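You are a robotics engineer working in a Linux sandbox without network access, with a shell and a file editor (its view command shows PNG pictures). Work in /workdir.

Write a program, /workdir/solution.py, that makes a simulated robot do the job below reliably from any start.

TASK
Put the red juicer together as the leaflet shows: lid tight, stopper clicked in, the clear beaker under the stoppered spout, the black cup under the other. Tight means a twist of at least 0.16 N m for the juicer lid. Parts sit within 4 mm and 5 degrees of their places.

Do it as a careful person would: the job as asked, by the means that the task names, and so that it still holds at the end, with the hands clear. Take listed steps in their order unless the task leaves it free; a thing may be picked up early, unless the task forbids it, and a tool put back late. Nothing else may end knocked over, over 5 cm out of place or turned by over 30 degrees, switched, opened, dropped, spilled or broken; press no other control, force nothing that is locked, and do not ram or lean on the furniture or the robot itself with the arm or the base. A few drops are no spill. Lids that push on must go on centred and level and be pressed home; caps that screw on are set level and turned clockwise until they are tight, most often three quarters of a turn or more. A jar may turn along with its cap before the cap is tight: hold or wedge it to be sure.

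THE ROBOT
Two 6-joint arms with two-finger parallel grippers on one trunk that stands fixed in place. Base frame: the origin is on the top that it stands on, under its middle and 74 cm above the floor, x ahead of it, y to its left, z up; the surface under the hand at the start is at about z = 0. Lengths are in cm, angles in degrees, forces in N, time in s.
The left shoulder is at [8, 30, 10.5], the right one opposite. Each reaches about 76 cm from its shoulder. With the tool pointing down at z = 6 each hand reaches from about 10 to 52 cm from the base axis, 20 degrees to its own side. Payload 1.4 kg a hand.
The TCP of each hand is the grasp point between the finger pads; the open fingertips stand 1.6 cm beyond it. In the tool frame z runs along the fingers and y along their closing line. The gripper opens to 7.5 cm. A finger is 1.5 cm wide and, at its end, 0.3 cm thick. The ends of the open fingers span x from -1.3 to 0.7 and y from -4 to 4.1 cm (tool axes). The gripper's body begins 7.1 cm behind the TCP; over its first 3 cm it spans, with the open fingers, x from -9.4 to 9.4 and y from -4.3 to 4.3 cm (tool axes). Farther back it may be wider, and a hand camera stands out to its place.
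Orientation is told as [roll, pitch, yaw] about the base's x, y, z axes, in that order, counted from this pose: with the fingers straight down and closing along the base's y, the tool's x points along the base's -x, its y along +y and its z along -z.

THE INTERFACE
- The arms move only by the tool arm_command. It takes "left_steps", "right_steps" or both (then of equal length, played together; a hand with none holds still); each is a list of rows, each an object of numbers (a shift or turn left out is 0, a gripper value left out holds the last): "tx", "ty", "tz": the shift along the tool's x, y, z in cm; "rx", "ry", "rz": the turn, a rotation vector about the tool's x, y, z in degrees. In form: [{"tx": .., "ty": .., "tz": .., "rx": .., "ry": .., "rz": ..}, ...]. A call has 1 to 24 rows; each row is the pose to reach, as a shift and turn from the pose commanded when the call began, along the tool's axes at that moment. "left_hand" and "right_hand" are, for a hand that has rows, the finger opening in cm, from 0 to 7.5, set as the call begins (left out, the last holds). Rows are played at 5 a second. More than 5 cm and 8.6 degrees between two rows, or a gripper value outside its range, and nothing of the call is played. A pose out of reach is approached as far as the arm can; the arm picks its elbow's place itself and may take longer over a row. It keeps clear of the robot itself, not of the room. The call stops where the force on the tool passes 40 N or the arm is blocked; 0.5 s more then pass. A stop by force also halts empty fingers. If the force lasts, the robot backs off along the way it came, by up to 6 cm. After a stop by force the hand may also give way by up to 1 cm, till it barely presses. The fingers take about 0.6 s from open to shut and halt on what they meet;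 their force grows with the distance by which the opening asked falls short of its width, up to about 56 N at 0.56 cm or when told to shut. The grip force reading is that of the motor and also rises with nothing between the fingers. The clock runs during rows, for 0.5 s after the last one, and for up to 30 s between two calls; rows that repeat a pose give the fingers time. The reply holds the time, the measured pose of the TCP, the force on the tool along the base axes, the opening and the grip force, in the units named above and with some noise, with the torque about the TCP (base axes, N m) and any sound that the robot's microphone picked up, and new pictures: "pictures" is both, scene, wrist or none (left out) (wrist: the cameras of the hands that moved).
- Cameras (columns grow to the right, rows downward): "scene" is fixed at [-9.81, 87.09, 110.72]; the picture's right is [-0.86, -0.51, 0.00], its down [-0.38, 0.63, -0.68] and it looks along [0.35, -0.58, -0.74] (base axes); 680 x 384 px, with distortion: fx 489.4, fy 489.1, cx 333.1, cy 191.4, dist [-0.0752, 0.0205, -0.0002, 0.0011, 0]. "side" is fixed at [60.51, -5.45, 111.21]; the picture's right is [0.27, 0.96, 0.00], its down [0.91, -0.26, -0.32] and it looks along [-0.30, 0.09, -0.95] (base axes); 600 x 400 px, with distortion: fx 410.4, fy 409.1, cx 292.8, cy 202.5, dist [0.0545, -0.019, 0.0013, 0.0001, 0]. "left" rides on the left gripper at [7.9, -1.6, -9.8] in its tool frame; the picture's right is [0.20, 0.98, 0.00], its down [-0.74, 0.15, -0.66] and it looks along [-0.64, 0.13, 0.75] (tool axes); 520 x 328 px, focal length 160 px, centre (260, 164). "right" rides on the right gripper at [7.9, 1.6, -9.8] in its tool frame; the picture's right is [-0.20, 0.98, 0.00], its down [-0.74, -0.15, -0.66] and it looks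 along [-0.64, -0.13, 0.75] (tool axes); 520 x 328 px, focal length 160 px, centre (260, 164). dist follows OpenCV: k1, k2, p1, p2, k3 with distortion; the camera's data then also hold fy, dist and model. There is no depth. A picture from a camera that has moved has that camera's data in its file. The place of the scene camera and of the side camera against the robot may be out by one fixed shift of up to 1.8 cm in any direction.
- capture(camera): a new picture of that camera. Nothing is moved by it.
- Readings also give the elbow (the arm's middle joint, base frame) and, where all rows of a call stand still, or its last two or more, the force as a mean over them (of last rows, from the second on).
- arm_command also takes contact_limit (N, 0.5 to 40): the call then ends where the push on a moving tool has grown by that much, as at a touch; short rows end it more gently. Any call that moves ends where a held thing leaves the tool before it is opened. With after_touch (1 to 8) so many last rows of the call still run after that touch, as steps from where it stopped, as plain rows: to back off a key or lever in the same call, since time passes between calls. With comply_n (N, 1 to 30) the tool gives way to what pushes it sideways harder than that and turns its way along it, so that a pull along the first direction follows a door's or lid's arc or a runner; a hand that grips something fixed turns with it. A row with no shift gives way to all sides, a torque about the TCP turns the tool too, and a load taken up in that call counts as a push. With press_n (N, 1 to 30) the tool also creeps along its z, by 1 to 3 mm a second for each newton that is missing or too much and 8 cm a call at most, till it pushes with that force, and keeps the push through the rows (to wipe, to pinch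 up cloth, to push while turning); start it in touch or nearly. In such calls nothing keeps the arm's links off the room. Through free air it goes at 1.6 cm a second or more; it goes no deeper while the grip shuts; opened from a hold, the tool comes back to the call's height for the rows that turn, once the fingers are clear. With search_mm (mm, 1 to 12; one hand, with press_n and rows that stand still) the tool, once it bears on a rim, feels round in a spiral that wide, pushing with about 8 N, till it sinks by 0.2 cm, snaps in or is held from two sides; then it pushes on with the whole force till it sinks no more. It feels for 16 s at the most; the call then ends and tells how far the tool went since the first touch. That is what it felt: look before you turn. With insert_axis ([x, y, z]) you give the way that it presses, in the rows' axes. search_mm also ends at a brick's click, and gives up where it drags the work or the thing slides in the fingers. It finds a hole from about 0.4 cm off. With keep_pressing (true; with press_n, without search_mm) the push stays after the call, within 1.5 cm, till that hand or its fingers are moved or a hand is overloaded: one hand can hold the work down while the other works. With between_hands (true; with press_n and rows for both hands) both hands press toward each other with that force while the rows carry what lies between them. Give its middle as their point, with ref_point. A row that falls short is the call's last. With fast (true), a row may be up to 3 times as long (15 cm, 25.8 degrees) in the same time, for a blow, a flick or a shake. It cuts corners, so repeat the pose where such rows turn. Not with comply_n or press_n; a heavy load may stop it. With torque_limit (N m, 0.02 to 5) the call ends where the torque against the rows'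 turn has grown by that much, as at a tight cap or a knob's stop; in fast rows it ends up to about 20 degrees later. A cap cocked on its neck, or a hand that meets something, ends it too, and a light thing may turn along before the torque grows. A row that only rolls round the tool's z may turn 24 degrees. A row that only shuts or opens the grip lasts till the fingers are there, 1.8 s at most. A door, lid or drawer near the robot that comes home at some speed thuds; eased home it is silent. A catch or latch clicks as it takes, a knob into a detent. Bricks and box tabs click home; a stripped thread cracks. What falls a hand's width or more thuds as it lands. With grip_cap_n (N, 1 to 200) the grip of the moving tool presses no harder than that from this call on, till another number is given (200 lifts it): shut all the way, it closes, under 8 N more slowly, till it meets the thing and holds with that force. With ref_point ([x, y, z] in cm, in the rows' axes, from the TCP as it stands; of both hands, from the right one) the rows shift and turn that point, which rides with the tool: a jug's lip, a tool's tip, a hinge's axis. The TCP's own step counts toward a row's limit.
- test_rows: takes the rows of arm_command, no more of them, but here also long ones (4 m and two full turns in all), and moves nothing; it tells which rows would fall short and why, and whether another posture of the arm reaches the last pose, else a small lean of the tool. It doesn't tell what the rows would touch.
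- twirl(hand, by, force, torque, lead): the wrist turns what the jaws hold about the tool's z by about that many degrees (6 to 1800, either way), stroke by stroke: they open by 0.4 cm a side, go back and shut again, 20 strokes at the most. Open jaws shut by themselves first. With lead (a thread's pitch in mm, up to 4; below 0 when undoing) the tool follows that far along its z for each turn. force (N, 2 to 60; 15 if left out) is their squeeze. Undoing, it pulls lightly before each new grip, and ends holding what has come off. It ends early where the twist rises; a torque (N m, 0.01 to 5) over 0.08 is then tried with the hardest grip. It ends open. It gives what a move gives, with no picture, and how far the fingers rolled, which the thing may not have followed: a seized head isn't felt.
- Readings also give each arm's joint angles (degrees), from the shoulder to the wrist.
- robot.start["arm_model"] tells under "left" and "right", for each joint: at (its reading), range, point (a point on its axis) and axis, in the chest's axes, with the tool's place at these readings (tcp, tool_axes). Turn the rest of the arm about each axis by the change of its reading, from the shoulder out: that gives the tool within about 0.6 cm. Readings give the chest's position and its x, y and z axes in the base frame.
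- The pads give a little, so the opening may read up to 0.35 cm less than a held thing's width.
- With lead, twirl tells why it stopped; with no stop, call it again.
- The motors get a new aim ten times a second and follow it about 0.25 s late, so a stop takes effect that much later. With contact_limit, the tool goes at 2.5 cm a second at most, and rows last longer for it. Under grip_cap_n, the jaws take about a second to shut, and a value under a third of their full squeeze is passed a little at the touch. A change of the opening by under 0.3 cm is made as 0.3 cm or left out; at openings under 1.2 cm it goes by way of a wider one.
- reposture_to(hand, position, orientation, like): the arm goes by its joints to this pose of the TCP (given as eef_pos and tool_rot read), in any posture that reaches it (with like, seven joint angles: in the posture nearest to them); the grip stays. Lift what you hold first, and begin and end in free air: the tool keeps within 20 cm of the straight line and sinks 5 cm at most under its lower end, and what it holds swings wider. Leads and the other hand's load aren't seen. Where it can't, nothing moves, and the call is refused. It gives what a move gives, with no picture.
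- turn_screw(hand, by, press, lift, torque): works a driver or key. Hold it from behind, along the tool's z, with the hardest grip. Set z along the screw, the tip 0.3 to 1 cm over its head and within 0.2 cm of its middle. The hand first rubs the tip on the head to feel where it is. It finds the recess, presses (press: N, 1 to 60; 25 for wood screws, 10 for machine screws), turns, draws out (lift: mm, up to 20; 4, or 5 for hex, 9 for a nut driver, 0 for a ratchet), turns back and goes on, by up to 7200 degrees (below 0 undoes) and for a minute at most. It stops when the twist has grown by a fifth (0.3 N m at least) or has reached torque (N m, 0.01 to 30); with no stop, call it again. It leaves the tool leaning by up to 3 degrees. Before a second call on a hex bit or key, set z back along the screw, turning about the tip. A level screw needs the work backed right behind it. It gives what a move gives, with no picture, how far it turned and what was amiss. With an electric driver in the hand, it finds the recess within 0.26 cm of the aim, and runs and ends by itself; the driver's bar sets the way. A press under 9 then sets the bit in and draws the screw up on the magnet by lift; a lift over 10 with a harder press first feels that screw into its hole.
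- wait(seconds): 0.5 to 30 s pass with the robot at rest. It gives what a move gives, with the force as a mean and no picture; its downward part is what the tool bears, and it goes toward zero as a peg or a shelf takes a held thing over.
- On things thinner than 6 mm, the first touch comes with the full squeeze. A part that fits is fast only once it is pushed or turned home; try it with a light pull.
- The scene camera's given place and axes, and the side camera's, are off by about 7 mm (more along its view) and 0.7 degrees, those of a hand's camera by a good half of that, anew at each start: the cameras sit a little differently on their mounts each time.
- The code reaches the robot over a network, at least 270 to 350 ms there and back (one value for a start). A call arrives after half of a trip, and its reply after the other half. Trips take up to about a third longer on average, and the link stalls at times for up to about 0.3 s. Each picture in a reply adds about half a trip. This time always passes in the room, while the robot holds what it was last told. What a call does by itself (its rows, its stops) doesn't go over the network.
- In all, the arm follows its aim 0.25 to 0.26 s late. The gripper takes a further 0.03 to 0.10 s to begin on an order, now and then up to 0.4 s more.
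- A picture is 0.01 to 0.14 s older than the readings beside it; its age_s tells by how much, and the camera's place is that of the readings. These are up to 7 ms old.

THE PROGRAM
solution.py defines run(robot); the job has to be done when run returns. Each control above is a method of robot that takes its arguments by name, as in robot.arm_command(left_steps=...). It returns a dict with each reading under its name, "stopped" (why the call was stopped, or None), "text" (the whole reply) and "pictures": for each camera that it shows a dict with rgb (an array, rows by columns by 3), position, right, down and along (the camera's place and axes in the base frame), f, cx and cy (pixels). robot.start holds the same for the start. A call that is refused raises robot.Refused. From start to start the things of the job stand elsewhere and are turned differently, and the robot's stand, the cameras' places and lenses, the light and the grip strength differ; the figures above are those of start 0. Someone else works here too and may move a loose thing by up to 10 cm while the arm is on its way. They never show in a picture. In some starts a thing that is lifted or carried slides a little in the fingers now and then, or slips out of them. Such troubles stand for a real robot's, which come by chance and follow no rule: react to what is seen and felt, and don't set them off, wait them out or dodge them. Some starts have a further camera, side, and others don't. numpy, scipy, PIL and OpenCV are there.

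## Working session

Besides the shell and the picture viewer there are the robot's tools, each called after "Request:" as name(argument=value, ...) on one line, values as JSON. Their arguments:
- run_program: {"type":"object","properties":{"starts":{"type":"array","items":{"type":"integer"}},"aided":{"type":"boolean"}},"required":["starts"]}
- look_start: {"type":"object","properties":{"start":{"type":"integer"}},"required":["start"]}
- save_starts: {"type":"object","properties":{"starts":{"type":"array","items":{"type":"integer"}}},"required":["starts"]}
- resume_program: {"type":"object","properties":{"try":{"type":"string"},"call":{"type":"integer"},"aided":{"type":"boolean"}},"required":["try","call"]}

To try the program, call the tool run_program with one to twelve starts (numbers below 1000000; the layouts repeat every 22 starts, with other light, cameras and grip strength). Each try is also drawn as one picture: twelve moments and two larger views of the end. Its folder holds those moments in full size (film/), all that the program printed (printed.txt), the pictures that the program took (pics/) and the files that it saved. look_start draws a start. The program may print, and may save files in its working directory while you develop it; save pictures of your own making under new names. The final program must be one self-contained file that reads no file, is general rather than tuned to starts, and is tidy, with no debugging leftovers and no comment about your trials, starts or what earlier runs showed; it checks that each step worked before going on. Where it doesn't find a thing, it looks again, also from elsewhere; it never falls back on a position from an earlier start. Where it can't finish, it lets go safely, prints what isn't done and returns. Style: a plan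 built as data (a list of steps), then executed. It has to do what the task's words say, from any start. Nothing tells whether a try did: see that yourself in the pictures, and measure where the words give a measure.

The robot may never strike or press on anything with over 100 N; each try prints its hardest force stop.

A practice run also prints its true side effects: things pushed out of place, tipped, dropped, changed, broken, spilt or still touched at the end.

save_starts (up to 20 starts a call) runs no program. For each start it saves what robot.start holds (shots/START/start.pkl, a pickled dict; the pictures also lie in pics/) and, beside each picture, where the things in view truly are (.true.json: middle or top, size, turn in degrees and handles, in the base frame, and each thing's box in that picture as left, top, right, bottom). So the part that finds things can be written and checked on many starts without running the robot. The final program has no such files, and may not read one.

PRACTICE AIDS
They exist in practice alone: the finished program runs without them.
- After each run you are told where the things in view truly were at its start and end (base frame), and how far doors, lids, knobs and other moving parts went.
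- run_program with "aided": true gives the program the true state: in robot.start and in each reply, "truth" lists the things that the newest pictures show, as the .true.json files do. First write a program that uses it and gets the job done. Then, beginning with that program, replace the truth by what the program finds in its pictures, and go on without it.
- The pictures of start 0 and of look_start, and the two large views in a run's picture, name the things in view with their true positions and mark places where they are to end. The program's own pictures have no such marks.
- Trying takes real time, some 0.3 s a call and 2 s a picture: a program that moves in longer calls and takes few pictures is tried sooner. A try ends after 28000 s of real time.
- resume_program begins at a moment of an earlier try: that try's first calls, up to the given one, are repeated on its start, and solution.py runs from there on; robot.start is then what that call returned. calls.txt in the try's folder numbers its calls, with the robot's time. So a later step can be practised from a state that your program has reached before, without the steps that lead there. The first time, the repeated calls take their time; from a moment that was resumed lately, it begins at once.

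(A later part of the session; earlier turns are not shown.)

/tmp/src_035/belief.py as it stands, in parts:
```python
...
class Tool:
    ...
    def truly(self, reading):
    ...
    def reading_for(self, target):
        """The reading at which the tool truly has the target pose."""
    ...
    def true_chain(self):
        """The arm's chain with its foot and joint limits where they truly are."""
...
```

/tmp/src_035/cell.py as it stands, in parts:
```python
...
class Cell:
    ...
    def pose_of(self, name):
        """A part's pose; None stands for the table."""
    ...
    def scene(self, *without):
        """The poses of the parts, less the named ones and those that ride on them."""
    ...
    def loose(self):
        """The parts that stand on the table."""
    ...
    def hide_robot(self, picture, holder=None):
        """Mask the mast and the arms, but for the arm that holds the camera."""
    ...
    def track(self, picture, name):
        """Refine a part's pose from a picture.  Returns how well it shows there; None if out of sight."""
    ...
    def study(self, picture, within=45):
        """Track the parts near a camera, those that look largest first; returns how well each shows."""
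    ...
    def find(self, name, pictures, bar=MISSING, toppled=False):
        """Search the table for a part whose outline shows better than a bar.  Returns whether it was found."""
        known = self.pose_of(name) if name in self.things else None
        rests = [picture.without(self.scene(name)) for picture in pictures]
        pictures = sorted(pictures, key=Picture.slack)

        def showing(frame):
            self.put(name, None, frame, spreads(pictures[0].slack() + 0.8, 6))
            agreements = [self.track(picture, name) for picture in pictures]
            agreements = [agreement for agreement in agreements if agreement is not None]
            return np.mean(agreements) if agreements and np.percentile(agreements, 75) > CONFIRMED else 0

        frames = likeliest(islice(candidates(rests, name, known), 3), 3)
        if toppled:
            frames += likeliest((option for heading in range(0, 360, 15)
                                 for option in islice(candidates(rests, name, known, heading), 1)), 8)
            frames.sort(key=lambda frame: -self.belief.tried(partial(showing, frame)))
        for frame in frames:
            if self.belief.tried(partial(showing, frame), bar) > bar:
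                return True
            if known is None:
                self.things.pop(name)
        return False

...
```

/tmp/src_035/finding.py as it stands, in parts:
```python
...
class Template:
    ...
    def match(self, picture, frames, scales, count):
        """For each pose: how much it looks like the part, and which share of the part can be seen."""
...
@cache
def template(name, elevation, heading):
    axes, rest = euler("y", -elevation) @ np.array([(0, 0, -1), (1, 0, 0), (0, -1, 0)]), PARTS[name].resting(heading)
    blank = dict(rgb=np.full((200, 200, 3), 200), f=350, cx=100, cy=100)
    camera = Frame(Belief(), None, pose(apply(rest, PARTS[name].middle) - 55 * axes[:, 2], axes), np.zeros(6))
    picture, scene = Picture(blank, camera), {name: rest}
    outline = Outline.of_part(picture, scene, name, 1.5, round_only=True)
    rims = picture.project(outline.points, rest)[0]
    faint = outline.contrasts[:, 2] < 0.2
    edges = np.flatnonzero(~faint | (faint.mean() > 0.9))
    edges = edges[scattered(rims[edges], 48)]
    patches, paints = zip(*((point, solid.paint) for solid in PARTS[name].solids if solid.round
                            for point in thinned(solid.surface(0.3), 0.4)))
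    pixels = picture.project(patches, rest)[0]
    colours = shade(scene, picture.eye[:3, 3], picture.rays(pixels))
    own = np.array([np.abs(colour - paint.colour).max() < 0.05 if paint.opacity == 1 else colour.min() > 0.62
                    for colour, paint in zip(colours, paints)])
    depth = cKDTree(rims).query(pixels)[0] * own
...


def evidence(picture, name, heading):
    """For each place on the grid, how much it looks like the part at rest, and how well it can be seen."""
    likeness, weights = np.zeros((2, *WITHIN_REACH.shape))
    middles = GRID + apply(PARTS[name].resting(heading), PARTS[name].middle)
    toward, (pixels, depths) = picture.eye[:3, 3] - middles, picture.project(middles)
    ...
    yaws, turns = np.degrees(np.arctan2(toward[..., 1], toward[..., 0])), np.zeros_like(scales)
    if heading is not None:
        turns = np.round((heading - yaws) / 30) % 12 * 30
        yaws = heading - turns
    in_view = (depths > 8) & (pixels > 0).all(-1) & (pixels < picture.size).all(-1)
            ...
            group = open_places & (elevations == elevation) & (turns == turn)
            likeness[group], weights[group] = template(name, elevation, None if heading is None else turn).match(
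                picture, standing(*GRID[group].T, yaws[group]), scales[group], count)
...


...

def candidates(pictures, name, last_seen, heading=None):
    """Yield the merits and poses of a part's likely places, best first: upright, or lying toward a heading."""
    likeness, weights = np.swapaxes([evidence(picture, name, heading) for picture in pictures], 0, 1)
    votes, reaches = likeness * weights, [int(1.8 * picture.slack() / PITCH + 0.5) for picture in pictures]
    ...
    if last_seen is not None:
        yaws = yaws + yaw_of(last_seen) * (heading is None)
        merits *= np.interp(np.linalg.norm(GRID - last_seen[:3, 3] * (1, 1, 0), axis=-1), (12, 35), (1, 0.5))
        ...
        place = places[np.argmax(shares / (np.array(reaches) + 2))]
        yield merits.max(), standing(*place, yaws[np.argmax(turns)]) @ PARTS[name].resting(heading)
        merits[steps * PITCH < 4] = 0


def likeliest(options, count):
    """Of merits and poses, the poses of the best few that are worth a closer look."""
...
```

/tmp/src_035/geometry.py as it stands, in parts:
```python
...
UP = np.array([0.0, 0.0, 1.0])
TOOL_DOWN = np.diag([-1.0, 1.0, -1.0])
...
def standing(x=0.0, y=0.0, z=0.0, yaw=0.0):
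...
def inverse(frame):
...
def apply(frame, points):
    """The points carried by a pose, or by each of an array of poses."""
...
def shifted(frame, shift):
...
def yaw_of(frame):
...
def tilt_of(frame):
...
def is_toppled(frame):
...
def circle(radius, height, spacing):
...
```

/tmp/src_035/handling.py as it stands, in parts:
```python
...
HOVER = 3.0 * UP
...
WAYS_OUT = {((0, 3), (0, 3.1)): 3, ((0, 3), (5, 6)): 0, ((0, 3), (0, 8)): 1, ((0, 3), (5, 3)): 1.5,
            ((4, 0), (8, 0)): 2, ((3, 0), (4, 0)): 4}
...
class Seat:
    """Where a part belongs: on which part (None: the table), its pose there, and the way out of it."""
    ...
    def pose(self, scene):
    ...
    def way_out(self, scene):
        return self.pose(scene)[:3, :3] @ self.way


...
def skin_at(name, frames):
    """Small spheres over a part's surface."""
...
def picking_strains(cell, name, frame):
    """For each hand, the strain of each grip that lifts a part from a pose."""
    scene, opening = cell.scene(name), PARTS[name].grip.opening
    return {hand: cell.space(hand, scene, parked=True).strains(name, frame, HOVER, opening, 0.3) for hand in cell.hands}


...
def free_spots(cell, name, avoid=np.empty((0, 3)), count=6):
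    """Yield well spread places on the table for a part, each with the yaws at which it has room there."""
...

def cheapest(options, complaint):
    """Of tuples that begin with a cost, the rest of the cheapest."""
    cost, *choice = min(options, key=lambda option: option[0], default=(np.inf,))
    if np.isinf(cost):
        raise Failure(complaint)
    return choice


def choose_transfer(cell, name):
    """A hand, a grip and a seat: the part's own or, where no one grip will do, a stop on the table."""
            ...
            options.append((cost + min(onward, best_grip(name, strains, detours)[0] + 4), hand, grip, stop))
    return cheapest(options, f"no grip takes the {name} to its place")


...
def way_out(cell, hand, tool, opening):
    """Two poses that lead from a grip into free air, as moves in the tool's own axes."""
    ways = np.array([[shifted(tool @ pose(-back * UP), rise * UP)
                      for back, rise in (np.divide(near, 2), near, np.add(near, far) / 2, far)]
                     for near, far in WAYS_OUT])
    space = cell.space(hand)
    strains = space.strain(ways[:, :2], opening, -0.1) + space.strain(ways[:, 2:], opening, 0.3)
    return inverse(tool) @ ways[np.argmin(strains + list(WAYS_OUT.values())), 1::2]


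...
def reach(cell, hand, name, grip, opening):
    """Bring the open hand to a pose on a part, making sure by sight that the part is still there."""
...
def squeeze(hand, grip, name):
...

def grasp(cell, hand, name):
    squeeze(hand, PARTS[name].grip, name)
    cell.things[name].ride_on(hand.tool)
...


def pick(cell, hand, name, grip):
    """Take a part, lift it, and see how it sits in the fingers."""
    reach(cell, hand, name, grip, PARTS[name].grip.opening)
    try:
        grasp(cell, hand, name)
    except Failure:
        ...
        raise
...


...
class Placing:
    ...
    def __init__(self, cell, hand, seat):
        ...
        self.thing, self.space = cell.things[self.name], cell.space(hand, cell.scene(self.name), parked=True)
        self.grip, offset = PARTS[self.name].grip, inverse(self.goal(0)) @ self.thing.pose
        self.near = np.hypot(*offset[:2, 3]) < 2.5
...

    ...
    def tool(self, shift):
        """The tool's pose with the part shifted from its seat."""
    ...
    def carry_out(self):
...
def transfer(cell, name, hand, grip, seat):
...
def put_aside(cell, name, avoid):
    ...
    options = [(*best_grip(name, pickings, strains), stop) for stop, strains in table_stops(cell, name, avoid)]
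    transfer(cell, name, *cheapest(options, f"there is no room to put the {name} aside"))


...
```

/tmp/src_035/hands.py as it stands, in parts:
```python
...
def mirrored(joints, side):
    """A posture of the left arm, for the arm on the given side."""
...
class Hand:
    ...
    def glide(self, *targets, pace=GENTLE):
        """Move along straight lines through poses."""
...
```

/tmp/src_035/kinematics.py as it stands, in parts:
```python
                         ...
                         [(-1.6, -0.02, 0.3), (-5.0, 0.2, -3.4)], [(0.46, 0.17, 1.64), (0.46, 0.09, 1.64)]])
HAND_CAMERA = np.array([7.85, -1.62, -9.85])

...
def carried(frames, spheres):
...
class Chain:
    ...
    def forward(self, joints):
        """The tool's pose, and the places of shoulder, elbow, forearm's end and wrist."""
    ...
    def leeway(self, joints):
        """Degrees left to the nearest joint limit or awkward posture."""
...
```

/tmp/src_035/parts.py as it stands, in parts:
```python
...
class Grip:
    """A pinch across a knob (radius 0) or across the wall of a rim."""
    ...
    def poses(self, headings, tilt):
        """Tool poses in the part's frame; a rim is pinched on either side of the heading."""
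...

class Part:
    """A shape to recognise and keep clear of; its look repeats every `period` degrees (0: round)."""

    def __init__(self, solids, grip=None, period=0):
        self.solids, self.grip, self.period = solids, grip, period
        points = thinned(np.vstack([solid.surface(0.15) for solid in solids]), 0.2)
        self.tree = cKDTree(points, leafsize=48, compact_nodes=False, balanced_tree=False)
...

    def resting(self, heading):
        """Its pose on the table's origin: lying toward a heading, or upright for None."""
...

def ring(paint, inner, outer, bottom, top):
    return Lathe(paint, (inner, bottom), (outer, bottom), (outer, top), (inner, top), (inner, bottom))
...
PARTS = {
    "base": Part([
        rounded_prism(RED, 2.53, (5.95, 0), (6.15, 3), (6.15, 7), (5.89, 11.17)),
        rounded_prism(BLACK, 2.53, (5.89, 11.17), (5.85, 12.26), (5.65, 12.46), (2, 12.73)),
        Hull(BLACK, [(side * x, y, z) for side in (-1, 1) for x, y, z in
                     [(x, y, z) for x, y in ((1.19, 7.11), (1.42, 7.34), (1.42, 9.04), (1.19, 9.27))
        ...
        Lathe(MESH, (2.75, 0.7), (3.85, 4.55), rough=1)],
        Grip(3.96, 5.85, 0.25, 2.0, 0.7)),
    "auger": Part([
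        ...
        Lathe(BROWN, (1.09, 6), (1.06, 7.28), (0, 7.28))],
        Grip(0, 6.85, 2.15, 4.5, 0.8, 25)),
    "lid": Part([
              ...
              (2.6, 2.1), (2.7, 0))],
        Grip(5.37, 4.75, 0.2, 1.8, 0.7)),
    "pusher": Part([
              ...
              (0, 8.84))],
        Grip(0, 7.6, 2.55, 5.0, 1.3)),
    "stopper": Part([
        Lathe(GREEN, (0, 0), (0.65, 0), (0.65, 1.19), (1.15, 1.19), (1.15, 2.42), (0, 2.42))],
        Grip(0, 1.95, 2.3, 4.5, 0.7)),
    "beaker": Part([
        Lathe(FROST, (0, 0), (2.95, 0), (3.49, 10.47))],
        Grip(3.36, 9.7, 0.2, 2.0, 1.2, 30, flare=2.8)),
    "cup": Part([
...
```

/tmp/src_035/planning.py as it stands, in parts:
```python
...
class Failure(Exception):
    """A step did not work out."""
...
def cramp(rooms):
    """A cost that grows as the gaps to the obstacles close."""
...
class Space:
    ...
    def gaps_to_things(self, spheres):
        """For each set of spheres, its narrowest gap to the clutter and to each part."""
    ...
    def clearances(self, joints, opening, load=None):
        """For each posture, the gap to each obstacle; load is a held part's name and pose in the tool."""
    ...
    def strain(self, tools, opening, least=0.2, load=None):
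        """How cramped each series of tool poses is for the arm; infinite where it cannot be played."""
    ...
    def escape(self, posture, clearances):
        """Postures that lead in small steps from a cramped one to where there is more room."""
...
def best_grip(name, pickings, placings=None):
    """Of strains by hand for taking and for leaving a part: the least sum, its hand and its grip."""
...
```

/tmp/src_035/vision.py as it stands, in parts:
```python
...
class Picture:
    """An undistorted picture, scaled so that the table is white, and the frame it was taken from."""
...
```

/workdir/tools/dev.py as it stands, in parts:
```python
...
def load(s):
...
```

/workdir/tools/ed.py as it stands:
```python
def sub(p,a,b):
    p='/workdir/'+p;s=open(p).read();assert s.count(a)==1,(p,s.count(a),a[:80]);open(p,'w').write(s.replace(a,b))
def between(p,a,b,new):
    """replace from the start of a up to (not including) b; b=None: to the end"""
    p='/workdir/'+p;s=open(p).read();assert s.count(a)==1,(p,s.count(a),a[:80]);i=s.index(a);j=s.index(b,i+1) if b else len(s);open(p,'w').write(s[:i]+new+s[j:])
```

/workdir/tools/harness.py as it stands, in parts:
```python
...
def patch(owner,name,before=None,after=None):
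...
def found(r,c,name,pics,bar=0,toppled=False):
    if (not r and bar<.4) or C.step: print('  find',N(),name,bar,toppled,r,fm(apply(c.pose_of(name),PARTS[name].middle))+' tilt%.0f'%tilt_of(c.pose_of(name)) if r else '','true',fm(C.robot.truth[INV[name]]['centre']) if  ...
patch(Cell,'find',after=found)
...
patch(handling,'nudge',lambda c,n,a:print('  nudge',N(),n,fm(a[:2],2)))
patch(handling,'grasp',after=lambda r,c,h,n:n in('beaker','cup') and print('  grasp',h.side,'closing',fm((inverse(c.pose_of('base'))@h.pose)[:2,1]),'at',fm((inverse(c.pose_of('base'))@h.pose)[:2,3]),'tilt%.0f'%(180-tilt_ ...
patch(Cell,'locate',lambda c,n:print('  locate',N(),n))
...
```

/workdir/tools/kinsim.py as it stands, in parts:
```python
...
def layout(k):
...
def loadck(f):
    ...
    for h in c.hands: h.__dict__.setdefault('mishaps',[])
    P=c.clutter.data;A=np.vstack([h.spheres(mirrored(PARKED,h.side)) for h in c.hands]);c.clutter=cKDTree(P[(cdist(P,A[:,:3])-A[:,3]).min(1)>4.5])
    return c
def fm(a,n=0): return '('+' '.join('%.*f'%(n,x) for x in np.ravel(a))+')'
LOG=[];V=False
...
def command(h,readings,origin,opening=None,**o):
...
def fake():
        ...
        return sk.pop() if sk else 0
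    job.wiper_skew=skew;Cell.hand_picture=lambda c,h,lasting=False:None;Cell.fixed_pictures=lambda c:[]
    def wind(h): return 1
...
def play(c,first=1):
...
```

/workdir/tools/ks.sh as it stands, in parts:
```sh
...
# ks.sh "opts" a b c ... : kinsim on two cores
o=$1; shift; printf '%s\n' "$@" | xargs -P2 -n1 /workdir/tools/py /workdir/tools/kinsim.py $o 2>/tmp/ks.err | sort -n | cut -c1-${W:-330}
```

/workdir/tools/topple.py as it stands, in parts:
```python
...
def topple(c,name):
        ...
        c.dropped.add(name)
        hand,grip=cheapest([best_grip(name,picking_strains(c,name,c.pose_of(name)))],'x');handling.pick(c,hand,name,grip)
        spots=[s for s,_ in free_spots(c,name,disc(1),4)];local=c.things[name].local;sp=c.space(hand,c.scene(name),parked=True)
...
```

View /workdir/runs/035_start230/film.png

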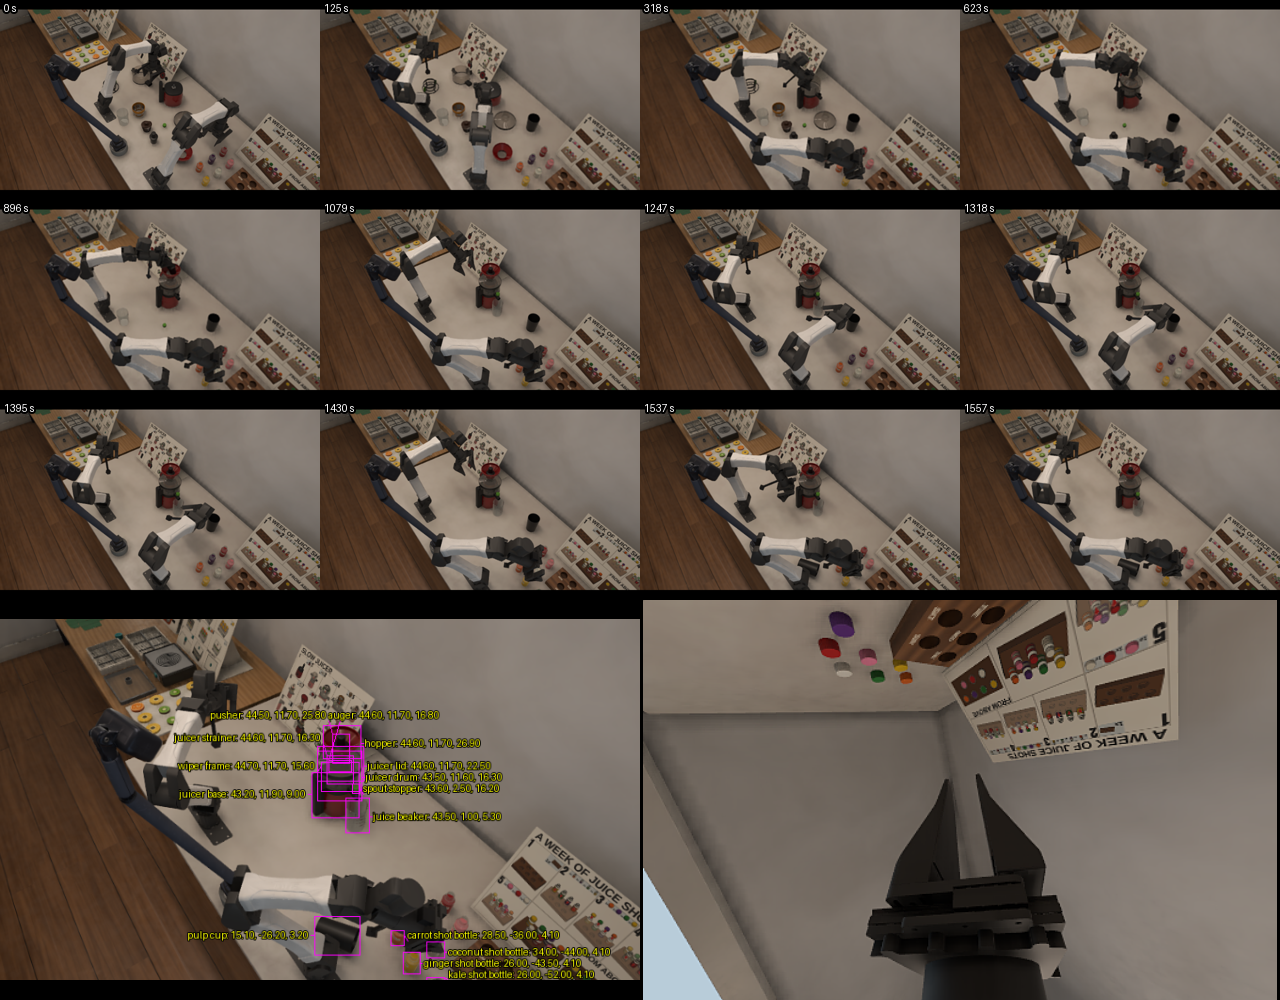

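```bash
cd /workdir && grep -n HAND_CAMERA src/*.py | cut -c1-140 && tools/py - <<'EOF'
from ed import *
sub('src/kinematics.py','HAND_CAMERA = np.array([7.85, -1.62, -9.85])','HAND_CAMERA = np.array([8.5, -1.75, -10.6])       # the middle of its housing')
sub('src/handling.py','''    ways = np.array([[shifted(tool @ pose(-back * UP), rise * UP)
                      for back, rise in (np.divide(near, 2), near, np.add(near, far) / 2, far)]
                     for near, far in WAYS_OUT])
    space = cell.space(hand)
    strains = space.strain(ways[:, :2], opening, -0.1) + space.strain(ways[:, 2:], opening, 0.3)
    return inverse(tool) @ ways[np.argmin(strains + list(WAYS_OUT.values())), 1::2]''','''    ways = np.array([[shifted(tool @ pose(-back * UP), rise * UP)
                      for back, rise in (*np.linspace((0, 0), near, 4)[1:], *np.linspace(near, far, 7)[1:])]
                     for near, far in WAYS_OUT])
    space = cell.space(hand)
    strains = space.strain(ways[:, :3], opening, -0.1) + 2 * space.strain(ways[:, 3:], opening, 0.3)
    return inverse(tool) @ ways[np.argmin(strains + list(WAYS_OUT.values())), 2::6]''')
EOF
cat > /tmp/clr.py <<'EOF'
"""kinsim with a record of the least clearance of camera+palm to loose parts and clutter over all commanded rows"""
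import sys
from kinsim import *
import kinsim
fake();REC={}
def command2(h,readings,origin,opening=None,**o):
    c=kinsim.C
    T=np.array([h.tool.truly(h.aim@inverse(origin)@r) for r in np.array(readings)[::1]])
    sp=c.space(h,{n:f for n,f in c.scene(h.load).items()})
    g=sp.gaps_to_things(carried(T,h.tool.chain.palm)).min(0);g[0]+=1.2
    for n,x in zip(['clutter',*sp.parts],g):
        if n=='clutter' or n in c.loose() and n!='base':
            if x<REC.get(n,(9,))[0]: REC[n]=(x,sys._getframe(3).f_code.co_name+'/'+sys._getframe(2).f_code.co_name,h.load)
    return command(h,readings,origin,opening,**o)
Hand.command=command2
for a in sys.argv[1:]:
    kinsim.TAG=a;REC.clear();r=play(loadck(layout(int(a))[-1]))
    print(a,r[:170],'||',' '.join('%s%.1f:%s'%(n[:3],v[0],v[1]) for n,v in sorted(REC.items(),key=lambda t:t[1][0]) if v[0]<1.1),flush=True)
EOF
time (seq 0 21 | xargs -P2 -n1 tools/py /tmp/clr.py 2>/tmp/clr.err | sort -n > /tmp/clr.out); sed 's/ stay.*||/ ||/' /tmp/clr.out | cut -c1-200; tail -3 /tmp/clr.err
```

```text
src/kinematics.py:18:HAND_CAMERA = np.array([7.85, -1.62, -9.85])
src/kinematics.py:62:        camera = HAND_CAMERA * (1, SIDES[side], 1)
src/planning.py:190:    camera = np.c_[HAND_CAMERA * [(1, 1, 1), (1, -1, 1)], (2.1, 2.1)]
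Still running in the background as job /tmp/bash_jobs.1000/b9a01ccb5e60 (pid 14254).
```

```bash
cd /workdir; sed -E 's/ (stay|move).*\|\|/ ||/' /tmp/clr.out | cut -c1-200; tail -3 /tmp/clr.err; grep -o '\[[^]]*\]' /tmp/clr.out | sort | uniq -c
```

```text
0 ok t39 || 
1 ok t58 || 
2 ok t54 || 
3 ok t59 || 
4 ok t67 || 
5 ok t42 || 
6 FAIL11 t131 || bea0.8:glide/follow
7 ok t38 || 
8 ok t34 || 
9 ok t35 || 
10 ok t70 || 
11 ok t42 || 
12 ok t29 || 
13 ok t27 || 
14 ok t62 || bea1.1:glide/follow
15 ok t28 || 
16 ok t84 || 
17 ok t44 || 
18 ok t43 || 
19 ok t31 || 
20 ok t66 || 
21 ok t35 || 
```

```bash
cd /workdir && grep '^6 ' /tmp/clr.out | cut -c1-300; cat > /tmp/a.py <<'EOF'
from kinsim import *
import kinsim
fake();kinsim.TAG='x'
c=pickle.load(open('/tmp/ks_6_11.pkl','rb')) if 0 else loadck('/tmp/ks_6_11.pkl')
print({n:fm(c.pose_of(n)[:2,3])+'%.0f'%yaw_of(c.pose_of(n)) for n in c.loose()})
print(play(c,11))
EOF
tools/py /tmp/a.py; cat tools/map.py | head -20
```

```text
6 FAIL11 t131 stay dru:r65 ~2 wip:r55 str:r55 aug:r60 lid:r55 hop:r55 pus:r65 sto:l45 NOPATH sto:l45 NOPATH sto:l45 NOPATH sto:l45 NOPATH sto:l45 NOPATH sto:l45 NOPATH [the || bea0.8:glide/follow
{'base': '(43 -2)-11', 'cup': '(41 -41)1', 'beaker': '(27 15)-3', 'stopper': '(14 -13)-0'}
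FAIL11 t115 sto:l45 NOPATH sto:l45 NOPATH sto:l45 NOPATH sto:l45 NOPATH sto:l45 NOPATH sto:l45 NOPATH [the left hand has no free way.]
from harness import *
def cmap(c,out,xr=(0,75),yr=(-75,75),k=7,extra=()):
    im=np.full((int((xr[1]-xr[0])*k),int((yr[1]-yr[0])*k),3),255,np.uint8);P=lambda p:(int((yr[1]-p[1])*k),int((xr[1]-p[0])*k))
    D=c.clutter.data
    for p in D[np.argsort(D[:,2])]: cv2.circle(im,P(p),int(.7*k),(int(max(0,230-p[2]*14)),)*2+(255,),-1)
    for n,F in c.scene().items():
        for p in apply(F,PARTS[n].skin): cv2.circle(im,P(p),1,(200,80,0),-1)
        cv2.putText(im,n[:3],P(F[:3,3]),0,.45,(0,0,0))
    for t in c.robot.truth.values():
        if t['name'] not in NAMES:
            for x in (-1,1):
                for y in (-1,1): cv2.circle(im,P(apply(standing(*t['centre'][:2],0,t['yaw']),(x*t['size'][0]/2,y*t['size'][1]/2,0))),2,(0,160,0),-1)
    for p in extra: cv2.circle(im,P(p),2,(255,0,255),-1)
    for s in (-30,0,30): cv2.circle(im,P((8 if s else 0,s)),5*k,(90,90,90),1)
    if out: cv2.imwrite('/workdir/view/'+out,im)
    return im
def ck(run,k): return pickle.load(open(glob.glob('/workdir/runs/%s/ck%d.pkl'%(run,k))[0],'rb'))
if __name__=='__main__':
    cv2.imwrite('/workdir/view/map.png',np.vstack([cmap(ck(a.split(':')[0],int(a.split(':')[1])),None,k=6) for a in sys.argv[1:]]))
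```

```bash
cd /workdir && cat > /tmp/a.py <<'EOF'
from kinsim import *
sp,(start,goal,opening,load)=pickle.load(open('/tmp/nopath_x.pkl','rb'))
print('load',load and load[0],opening)
for j in(start,goal):
    T=sp.chain.forward(j)[0];print(fm(j),fm(T[:3,3],1),'leeway%.1f'%sp.chain.leeway(j[None])[0],dict(zip(['tab','rob','col','clu',*[n[:3] for n in sp.parts]],np.round(sp.clearances(j[None],opening,load)[0],1).tolist())))
    e=sp.escape(j,partial(sp.clearances,opening=opening,load=load));print(' esc',len(e),fm(sp.chain.forward(e[-1])[0][:3,3],1),np.round(sp.clearances(e[-1][None],opening,load)[0],1))
EOF
tools/py /tmp/a.py
```

```text
load None 7.51
(-44 -42 123 34 90 0) (25.4 49.7 25.9) leeway21.9 {'tab': 3.0, 'rob': 3.0, 'col': 3.0, 'clu': 3.0, 'bas': 3.0, 'hop': 3.0, 'lid': 3.0, 'pus': 3.0, 'aug': 3.0, 'wip': 3.0, 'dru': 3.0, 'cup': 3.0, 'bea': 3.0, 'sto': 3.0, 'str': 3.0}
 esc 1 (25.4 49.7 25.9) [3. 3. 3. 3. 3. 3. 3. 3. 3. 3. 3. 3. 3. 3. 3.]
(74 1 113 22 79 -11) (14.5 -9.2 12.3) leeway44.1 {'tab': 3.0, 'rob': 3.0, 'col': 3.0, 'clu': 1.5, 'bas': 3.0, 'hop': 3.0, 'lid': 3.0, 'pus': 3.0, 'aug': 3.0, 'wip': 3.0, 'dru': 3.0, 'cup': 3.0, 'bea': 3.0, 'sto': 3.0, 'str': 3.0}
 esc 5 (18.5 -13.2 8.3) [3. 3. 3. 3. 3. 3. 3. 3. 3. 3. 3. 3. 3. 3. 3.]
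```

```bash
cd /workdir && cat >> /tmp/a.py <<'EOF'
print(layout(6)[-1]);P=sp.clutter.data;Q=P[(P[:,0]<32)&(np.abs(P[:,1])<35)]
d={}
for p in Q: d[(p[0],p[1])]=max(d.get((p[0],p[1]),0),p[2])
print(len(d),[(float(k[0]),float(k[1]),float(v)) for k,v in d.items()][:60])
js=np.linspace(start,goal,9)
for j in js: print(fm(sp.chain.forward(j)[0][:3,3]),np.round(sp.clearances(j[None],opening)[0],1)[:4])
EOF
tools/py /tmp/a.py | tail -11 | cut -c1-900
```

```text
/workdir/runs/029_start72/ck1.pkl
1 [(10.0, 34.5, 21.0)]
(25 50 26) [3. 3. 3. 3.]
(31 45 25) [3. 3. 3. 3.]
(36 38 24) [3. 3. 3. 3.]
(39 29 22) [3.  3.  3.  2.4]
(39 20 21) [3.  3.  3.  1.3]
(37 11 19) [3.  3.  3.  0.5]
(31 3 17) [3.  3.  3.  0.2]
(24 -4 15) [3.  3.  3.  0.6]
(14 -9 12) [3.  3.  3.  1.5]
```

```bash
cd /workdir && tools/py - <<'EOF'
from ed import *
sub('tools/kinsim.py','''c.clutter=cKDTree(P[(cdist(P,A[:,:3])-A[:,3]).min(1)>4.5])''','''c.clutter=cKDTree(P[((cdist(P,A[:,:3])-A[:,3]).min(1)>4.5)&(cdist(P[:,:2],[(8,30),(8,-30)]).min(1)>12)])''')
EOF
cat > tools/lie.py <<'EOF'
"""lie.py part n [full]: share of random lying poses from which the part gets to its seat (kinematically)"""
from kinsim import *
import kinsim
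STEP={s[2]:k for k,s in enumerate(job.PLAN) if len(s)>2};STEP['stopper']=11
def sample(name,i):
    rng=np.random.default_rng(i*31+len(name));L=i%22;c=loadck('/tmp/ks_%d_%d.pkl'%(L,STEP[name]))
    for h in c.hands: h.tool.reading=h.aim=h.tool.reading_for(h.tool.true_chain().forward(mirrored(PARKED,h.side))[0])
    a,b=c.pose_of(name)[:3,3],c.pose_of('base')[:3,3]
    others=cKDTree(np.vstack([apply(f,PARTS[m].skin) for m,f in c.scene(name).items()]+[c.clutter.data]+[circle(5,3,1)+(x,y,0) for x,y in((8,30),(8,-30),(0,0))])[:,:2])
    for _ in range(200):
        p=a+(b-a)*rng.uniform(0,.7)+rng.normal(size=3)*(9 if name in('cup','beaker') else 6);F=standing(*p[:2])@PARTS[name].resting(rng.uniform(0,360))
        if others.query(apply(F,PARTS[name].skin)[:,:2])[0].min()>.5 and 8<p[0]<60: break
    c.put(name,None,F,SNUG);return c
if __name__=='__main__':
    name,n=sys.argv[1],int(sys.argv[2]);out=[];t0=time.process_time()
    if len(sys.argv)>3: fake()
    for i in range(n):
        c=sample(name,i);F=c.pose_of(name);m=apply(F,PARTS[name].middle);kinsim.TAG='lie';kinsim.C=c;LOG.clear()
        if len(sys.argv)>3:
            with contextlib.redirect_stdout(io.StringIO()) as o: ok=job.carry_out(c,'x',job.fit,name)
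            r='ok' if ok else 'FAIL '+' '.join(LOG)[:60]+o.getvalue().splitlines()[-1].split(': ')[-1]
        else:
            try: h,g,s=choose_transfer(c,name);r='ok'
            except Failure: r='nogrip' if np.isinf(best_grip(name,picking_strains(c,name,F))[0]) else 'noplace'
        out.append(r if r=='ok' else '%d:%s%s%.0f'%(i,r,fm(m[:2]),np.degrees(np.arctan2(F[1,2],F[0,2]))))
    print(name,'ok %d/%d t%.0f'%(out.count('ok'),n,time.process_time()-t0),' '.join(o for o in out if o!='ok')[:420],flush=True)
EOF
time (printf '%s\n' cup auger pusher stopper strainer lid hopper beaker | xargs -P2 -I{} tools/py tools/lie.py {} 22 2>&1 | tail -20)
```

```text
auger ok 12/22 t9 0:nogrip(23 -3)19 3:nogrip(27 28)31 5:nogrip(30 -26)-132 8:nogrip(30 0)4 9:nogrip(24 13)129 10:nogrip(33 1)-3 11:nogrip(17 13)111 15:nogrip(18 -16)37 19:nogrip(31 -11)5 21:nogrip(11 18)-33
pusher ok 8/22 t12 0:nogrip(28 -7)17 2:nogrip(34 19)-29 5:nogrip(39 -29)159 6:nogrip(26 2)100 7:nogrip(31 38)-80 8:nogrip(40 -29)-152 10:nogrip(39 -6)39 11:nogrip(34 25)-26 12:nogrip(30 5)79 14:nogrip(30 9)115 16:nogrip(18 1)179 17:nogrip(26 -0)65 19:nogrip(46 -46)137 21:nogrip(44 28)-55
stopper ok 0/22 t6 0:nogrip(40 -18)108 1:nogrip(41 -25)-59 2:nogrip(42 30)172 3:nogrip(35 18)-9 4:nogrip(38 -5)29 5:nogrip(29 -5)2 6:nogrip(25 -5)24 7:nogrip(28 32)-75 8:nogrip(34 -13)-145 9:nogrip(33 17)51 10:nogrip(35 15)53 11:nogrip(17 17)-93 12:nogrip(19 7)14 13:nogrip(32 25)149 14:nogrip(11 10)170 15:nogrip(50 -41)-110 16:nogrip(21 -27)-36 17:nogrip(40 5)144 18:nogrip(44 -20)92 19:nogrip(27 -14)-54 20:nogrip(14 15)2 21:nogrip(30 -
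cup ok 18/22 t33 5:nogrip(49 -41)-92 11:nogrip(42 11)-26 19:nogrip(54 -56)-146 21:nogrip(13 16)134
lid ok 0/22 t3 0:nogrip(36 -19)34 1:nogrip(43 -10)-27 2:nogrip(45 -1)100 3:nogrip(57 14)-169 4:nogrip(41 -19)114 5:nogrip(32 -29)-88 6:nogrip(48 -28)143 7:nogrip(55 14)105 8:nogrip(46 -30)139 9:nogrip(39 -1)42 10:nogrip(50 -1)-140 11:nogrip(55 22)66 12:nogrip(50 -2)139 13:nogrip(39 8)-5 14:nogrip(48 4)41 15:nogrip(41 -33)166 16:nogrip(36 -4)98 17:nogrip(49 -13)85 18:nogrip(42 -26)-70 19:nogrip(53 -38)-146 20:nogrip(51 22)67 21:nogr
strainer ok 21/22 t14 19:nogrip(34 -8)-22
hopper ok 22/22 t17 
beaker ok 15/22 t33 2:nogrip(35 14)-9 3:nogrip(19 41)-139 4:nogrip(30 15)0 10:nogrip(39 -5)39 15:nogrip(32 -6)-78 16:nogrip(24 29)179 21:nogrip(40 35)-55
real	1m21.276s
user	2m10.214s
sys	0m5.400s
```

```bash
cd /workdir
cat > /tmp/a.py <<'EOF'
from kinsim import *
c=loadck('/workdir/runs/036_start228/ck1.pkl');c.put('drum','base',SEATS['drum'].pose(c.scene()),SNUG)
for h in c.hands: h.tool.reading=h.aim=h.tool.reading_for(h.tool.true_chain().forward(mirrored(PARKED,h.side))[0])
pics=[]
for cam,f in(('scene','071'),('side','072')):
    d=dict(c.robot.start['pictures'][cam]);d['rgb']=cv2.imread(f'/workdir/runs/035_start228/pics/{f}_{cam}.png')[...,::-1].copy();pics.append(c.hide_robot(Picture(d,c.cameras[cam])))
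print([round(c.study(p,np.inf).get('beaker',-1),2) for p in pics])
import copy
for top in(False,True):
    d,ps=copy.deepcopy((c,pics));t0=time.process_time();r=d.find('beaker',ps,toppled=top);F=d.pose_of('beaker')
    print(top,r,fm(apply(F,PARTS['beaker'].middle),1),'tilt%.0f'%tilt_of(F),[d.track(p,'beaker') for p in ps],'t%.0f'%(time.process_time()-t0))
EOF
tools/py /tmp/a.py
```

```text
[np.float64(0.24), np.float64(0.28)]
False False (24.4 6.3 5.2) tilt0 [np.float64(0.23799169704762319), np.float64(0.30327192511127915)] t1
True True (28.6 8.0 3.3) tilt87 [np.float64(0.9128040385497935), np.float64(0.8707762557077625)] t9
```

```bash
cd /workdir && cat > /tmp/e2.py <<'EOF'
from ed import *
P='src/parts.py'
sub(P,'''class Part:
    """A shape to recognise and keep clear of; its look repeats every `period` degrees (0: round)."""

    def __init__(self, solids, grip=None, period=0):
        self.solids, self.grip, self.period = solids, grip, period
''','''# How a part rests on the table: on one of its ends, or, given as a number, lying toward that heading.
UPRIGHT, UPSIDE_DOWN = ON_END = "upright", "upside down"


class Part:
    """A shape to recognise and keep clear of; its look repeats every `period` degrees (0: round).

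    It is carried by its grip, and by its waist where it has fallen over and the grip is out of reach.
    """

    def __init__(self, solids, grip=None, waist=None, period=0):
        self.solids, self.grip, self.waist, self.period = solids, grip, waist, period
''')
between(P,'''    def resting(self, heading):''','''def ring(paint''','''    def resting(self, attitude):
        """Its pose at rest over the table's origin."""
        if attitude in ON_END:
            return np.eye(4) if attitude == UPRIGHT else pose(self.height * UP, TOOL_DOWN)
        return standing(yaw=attitude) @ self.lying

    def at_rest(self, frame):
        """The pose of rest on the table that is nearest to a given pose."""
        if is_toppled(frame):
            attitude = UPSIDE_DOWN if tilt_of(frame) > 150 else np.degrees(np.arctan2(frame[1, 2], frame[0, 2]))
            return standing(*apply(frame, self.middle)[:2]) @ self.resting(attitude)
        return standing(*frame[:2, 3], 0, yaw_of(frame))


''')
sub(P,'Grip(3.96, 5.85, 0.25, 2.0, 0.7))','Grip(3.96, 5.85, 0.25, 2.0, 0.7), Grip(0, 0.6, 6.0, 7.5, 0.9, 20))')
sub(P,'Grip(0, 6.85, 2.15, 4.5, 0.8, 25))','Grip(0, 6.85, 2.15, 4.5, 0.8, 25), Grip(0, 2.5, 5.4, 7.5, 1.0, 35))')
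sub(P,'Grip(5.37, 4.75, 0.2, 1.8, 0.7))','Grip(5.37, 4.75, 0.2, 1.8, 0.7), Grip(0, 0.8, 5.75, 7.5, 0.7, 20))')
sub(P,'Grip(0, 7.6, 2.55, 5.0, 1.3))','Grip(0, 7.6, 2.55, 5.0, 1.3), Grip(0, 3.3, 4.05, 6.5, 1.0))')
sub(P,'Grip(0, 1.95, 2.3, 4.5, 0.7))','Grip(0, 1.95, 2.3, 4.5, 0.7), Grip(0, 1.8, 2.3, 4.5, 0.5))')
s=open('/workdir/'+P).read().replace('Grip(3.36, 9.7, 0.2, 2.0, 1.2, 30, flare=2.8))','Grip(3.36, 9.7, 0.2, 2.0, 1.2, 30, flare=2.8), Grip(0, 3.0, 6.2, 7.5, 1.1, 20))');open('/workdir/'+P,'w').write(s)
F='src/finding.py'
sub(F,'def template(name, elevation, heading):','def template(name, elevation, attitude):')
sub(F,'''(0, -1, 0)]), PARTS[name].resting(heading)''','''(0, -1, 0)]), PARTS[name].resting(attitude)''')
sub(F,'def evidence(picture, name, heading):','def evidence(picture, name, attitude):')
sub(F,'apply(PARTS[name].resting(heading), PARTS[name].middle)','apply(PARTS[name].resting(attitude), PARTS[name].middle)')
sub(F,'''    if heading is not None:
        turns = np.round((heading - yaws) / 30) % 12 * 30
        yaws = heading - turns''','''    if attitude not in ON_END:
        turns = np.round((attitude - yaws) / 30) % 12 * 30
        yaws = attitude - turns''')
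sub(F,'''            likeness[group], weights[group] = template(name, elevation, None if heading is None else turn).match(''','''            likeness[group], weights[group] = template(name, elevation, attitude if attitude in ON_END else turn).match(''')
sub(F,'''def candidates(pictures, name, last_seen, heading=None):
    """Yield the merits and poses of a part's likely places, best first: upright, or lying toward a heading."""
    likeness, weights = np.swapaxes([evidence(picture, name, heading) for''','''def candidates(pictures, name, last_seen, attitude=UPRIGHT):
    """Yield the merits and poses of a part's likely places, best first."""
    likeness, weights = np.swapaxes([evidence(picture, name, attitude) for''')
sub(F,'(heading is None)','(attitude == UPRIGHT)')
sub(F,'@ PARTS[name].resting(heading)','@ PARTS[name].resting(attitude)')
C='src/cell.py'
sub(C,'''            frames += likeliest((option for heading in range(0, 360, 15)
                                 for option in islice(candidates(rests, name, known, heading), 1)), 8)
''','''            frames += likeliest(islice(candidates(rests, name, known, UPSIDE_DOWN), 2), 2)
            frames += likeliest((option for heading in range(0, 360, 15)
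                                 for option in islice(candidates(rests, name, known, heading), 1)), 8)
''')
H='src/handling.py'
sub(H,'''        return self.pose(scene)[:3, :3] @ self.way
''','''        return scene[self.on][:3, :3] @ self.way if self.on else self.way

    def grip_on(self, name):
        """The grip by which a part is brought here."""
        return PARTS[name].waist if is_toppled(self.local) else PARTS[name].grip
''')
sub(H,'''    return {hand: cell.space(hand, scene, parked=True).strains(name, frame, HOVER, opening, 0.3) for hand in cell.hands}''',
'''    return {hand: cell.space(hand, scene, parked=True).strains(name, frame, HOVER, opening, 0.3 - is_toppled(frame) / 6)
            for hand in cell.hands}''')
sub(H,'''def cheapest(options, complaint):
    """Of tuples that begin with a cost, the rest of the cheapest."""
    cost, *choice = min(options, key=lambda option: option[0], default=(np.inf,))
    if np.isinf(cost):
        raise Failure(complaint)
    return choice
''','''def lying_stops(cell, name, avoid=np.empty((0, 3))):
    """Yield costs, hands, grips and seats that lay a toppled part down anew, so that it can be stood up from there."""
    part, frame, rest = PARTS[name], cell.pose_of(name), cell.scene(name)
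    if not (part.waist and is_toppled(frame)):
        return
    point = pose(part.waist.point)
    across = np.concatenate([part.waist.poses(0, tilt)[None] @ point @ standing(yaw=(0, 180)) @ inverse(point)
                             for tilt in range(40, 151, 10)])
    around = standing(yaw=HEADINGS)[:, None] @ across

    def strains(hand, at, tools):
        series = shifted((at @ tools).reshape(-1, 1, 4, 4), np.outer((0, 1), HOVER))
        space = cell.space(hand, {**rest, name: at}, parked=True)
        return space.strain(series, part.waist.opening, 0.1).reshape(tools.shape[:-2])

    pickings = {hand: strains(hand, frame, around) for hand in cell.hands}
    for (spot, _), heading in product(free_spots(cell, name, avoid, 4), range(0, 360, 30)):
        there = pose(spot) @ part.resting(heading)
        totals = {hand: picking + strains(hand, there, across) for hand, picking in pickings.items()}
        hand = min(totals, key=lambda hand: totals[hand].min())
        cost = totals[hand].min() + cramp(cell.space(hand, rest).gaps_to_things(skin_at(name, there)))
        if cost < 40:
            onward = best_grip(name, picking_strains(cell, name, there))[0]
            yield cost + onward, hand, around.reshape(-1, 4, 4)[totals[hand].argmin()], Seat(None, there, HOVER)


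def cheapest(options, complaint, failing_that=()):
    """Of tuples that begin with a cost, the rest of the cheapest."""
    for group in (options, failing_that):
        cost, *choice = min(group, key=lambda option: option[0], default=(np.inf,))
        if np.isfinite(cost):
            return choice
    raise Failure(complaint)
''')
sub(H,'''f"no grip takes the {name} to its place")''','''f"no grip takes the {name} to its place", lying_stops(cell, name))''')
sub(H,'''    transfer(cell, name, *cheapest(options, f"there is no room to put the {name} aside"))''','''    choice = cheapest(options, f"there is no room to put the {name} aside", lying_stops(cell, name, avoid))
    transfer(cell, name, *choice)''')
sub(H,'''def grasp(cell, hand, name):
    squeeze(hand, PARTS[name].grip, name)''','''def grasp(cell, hand, name, pinch):
    squeeze(hand, pinch, name)''')
sub(H,'''def pick(cell, hand, name, grip):''','''def pick(cell, hand, name, grip, pinch):''')
sub(H,'''    reach(cell, hand, name, grip, PARTS[name].grip.opening)
    try:
        grasp(cell, hand, name)''','''    reach(cell, hand, name, grip, pinch.opening)
    try:
        grasp(cell, hand, name, pinch)''')
sub(H,'''    grasp(cell, hand, name)
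    hand.glide(shifted(start''','''    grasp(cell, hand, name, PARTS[name].grip)
    hand.glide(shifted(start''')
sub(H,'self.grip, offset = PARTS[self.name].grip, inverse','self.grip, offset = seat.grip_on(self.name), inverse')
sub(H,'''    pick(cell, hand, name, grip)
''','''    pick(cell, hand, name, grip, seat.grip_on(name))
''')
sub('tools/harness.py',"patch(handling,'grasp',after=lambda r,c,h,n:","patch(handling,'grasp',after=lambda r,c,h,n,g:")
sub('tools/topple.py',"handling.pick(c,hand,name,grip)","handling.pick(c,hand,name,grip,PARTS[name].grip)")
sub('tools/lie.py',"PARTS[name].resting(rng.uniform(0,360))","PARTS[name].resting(UPSIDE_DOWN if os.environ.get('UP') else rng.uniform(0,360))")
EOF
tools/py /tmp/e2.py; sed -n '/def poses/,/^$/p' src/parts.py; grep -n "def between" -A6 tools/ed.py; sed -i 's/part.waist.poses(0, tilt)\[None\]/part.waist.poses(HEADINGS[:1], tilt)/' src/handling.py
time (printf '%s\n' cup auger pusher stopper strainer beaker | xargs -P2 -I{} tools/py tools/lie.py {} 22 2>&1 | tail -20)
```

```text
    def poses(self, headings, tilt):
        """Tool poses in the part's frame; a rim is pinched on either side of the heading."""
        axes = euler("y", -tilt) @ TOOL_DOWN
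        sides = (-self.radius, self.radius) if self.radius else (0.0,)
        pinches = [pose((0, side, self.height), euler("x", -np.sign(side) * self.flare) @ axes) for side in sides]
        return np.concatenate([standing(yaw=headings) @ pinch @ pose(-self.point) for pinch in pinches])

3:def between(p,a,b,new):
4-    """replace from the start of a up to (not including) b; b=None: to the end"""
5-    p='/workdir/'+p;s=open(p).read();assert s.count(a)==1,(p,s.count(a),a[:80]);i=s.index(a);j=s.index(b,i+1) if b else len(s);open(p,'w').write(s[:i]+new+s[j:])
auger ok 21/22 t48 8:nogrip(30 0)4
cup ok 22/22 t52 
pusher ok 21/22 t55 2:nogrip(34 19)-29
stopper ok 17/22 t57 3:nogrip(35 18)-9 4:nogrip(38 -5)29 8:nogrip(34 -13)-145 10:nogrip(35 15)53 17:nogrip(40 5)144
strainer ok 22/22 t22 
beaker ok 22/22 t89 
real	3m25.968s
user	5m24.552s
sys	0m5.828s
```

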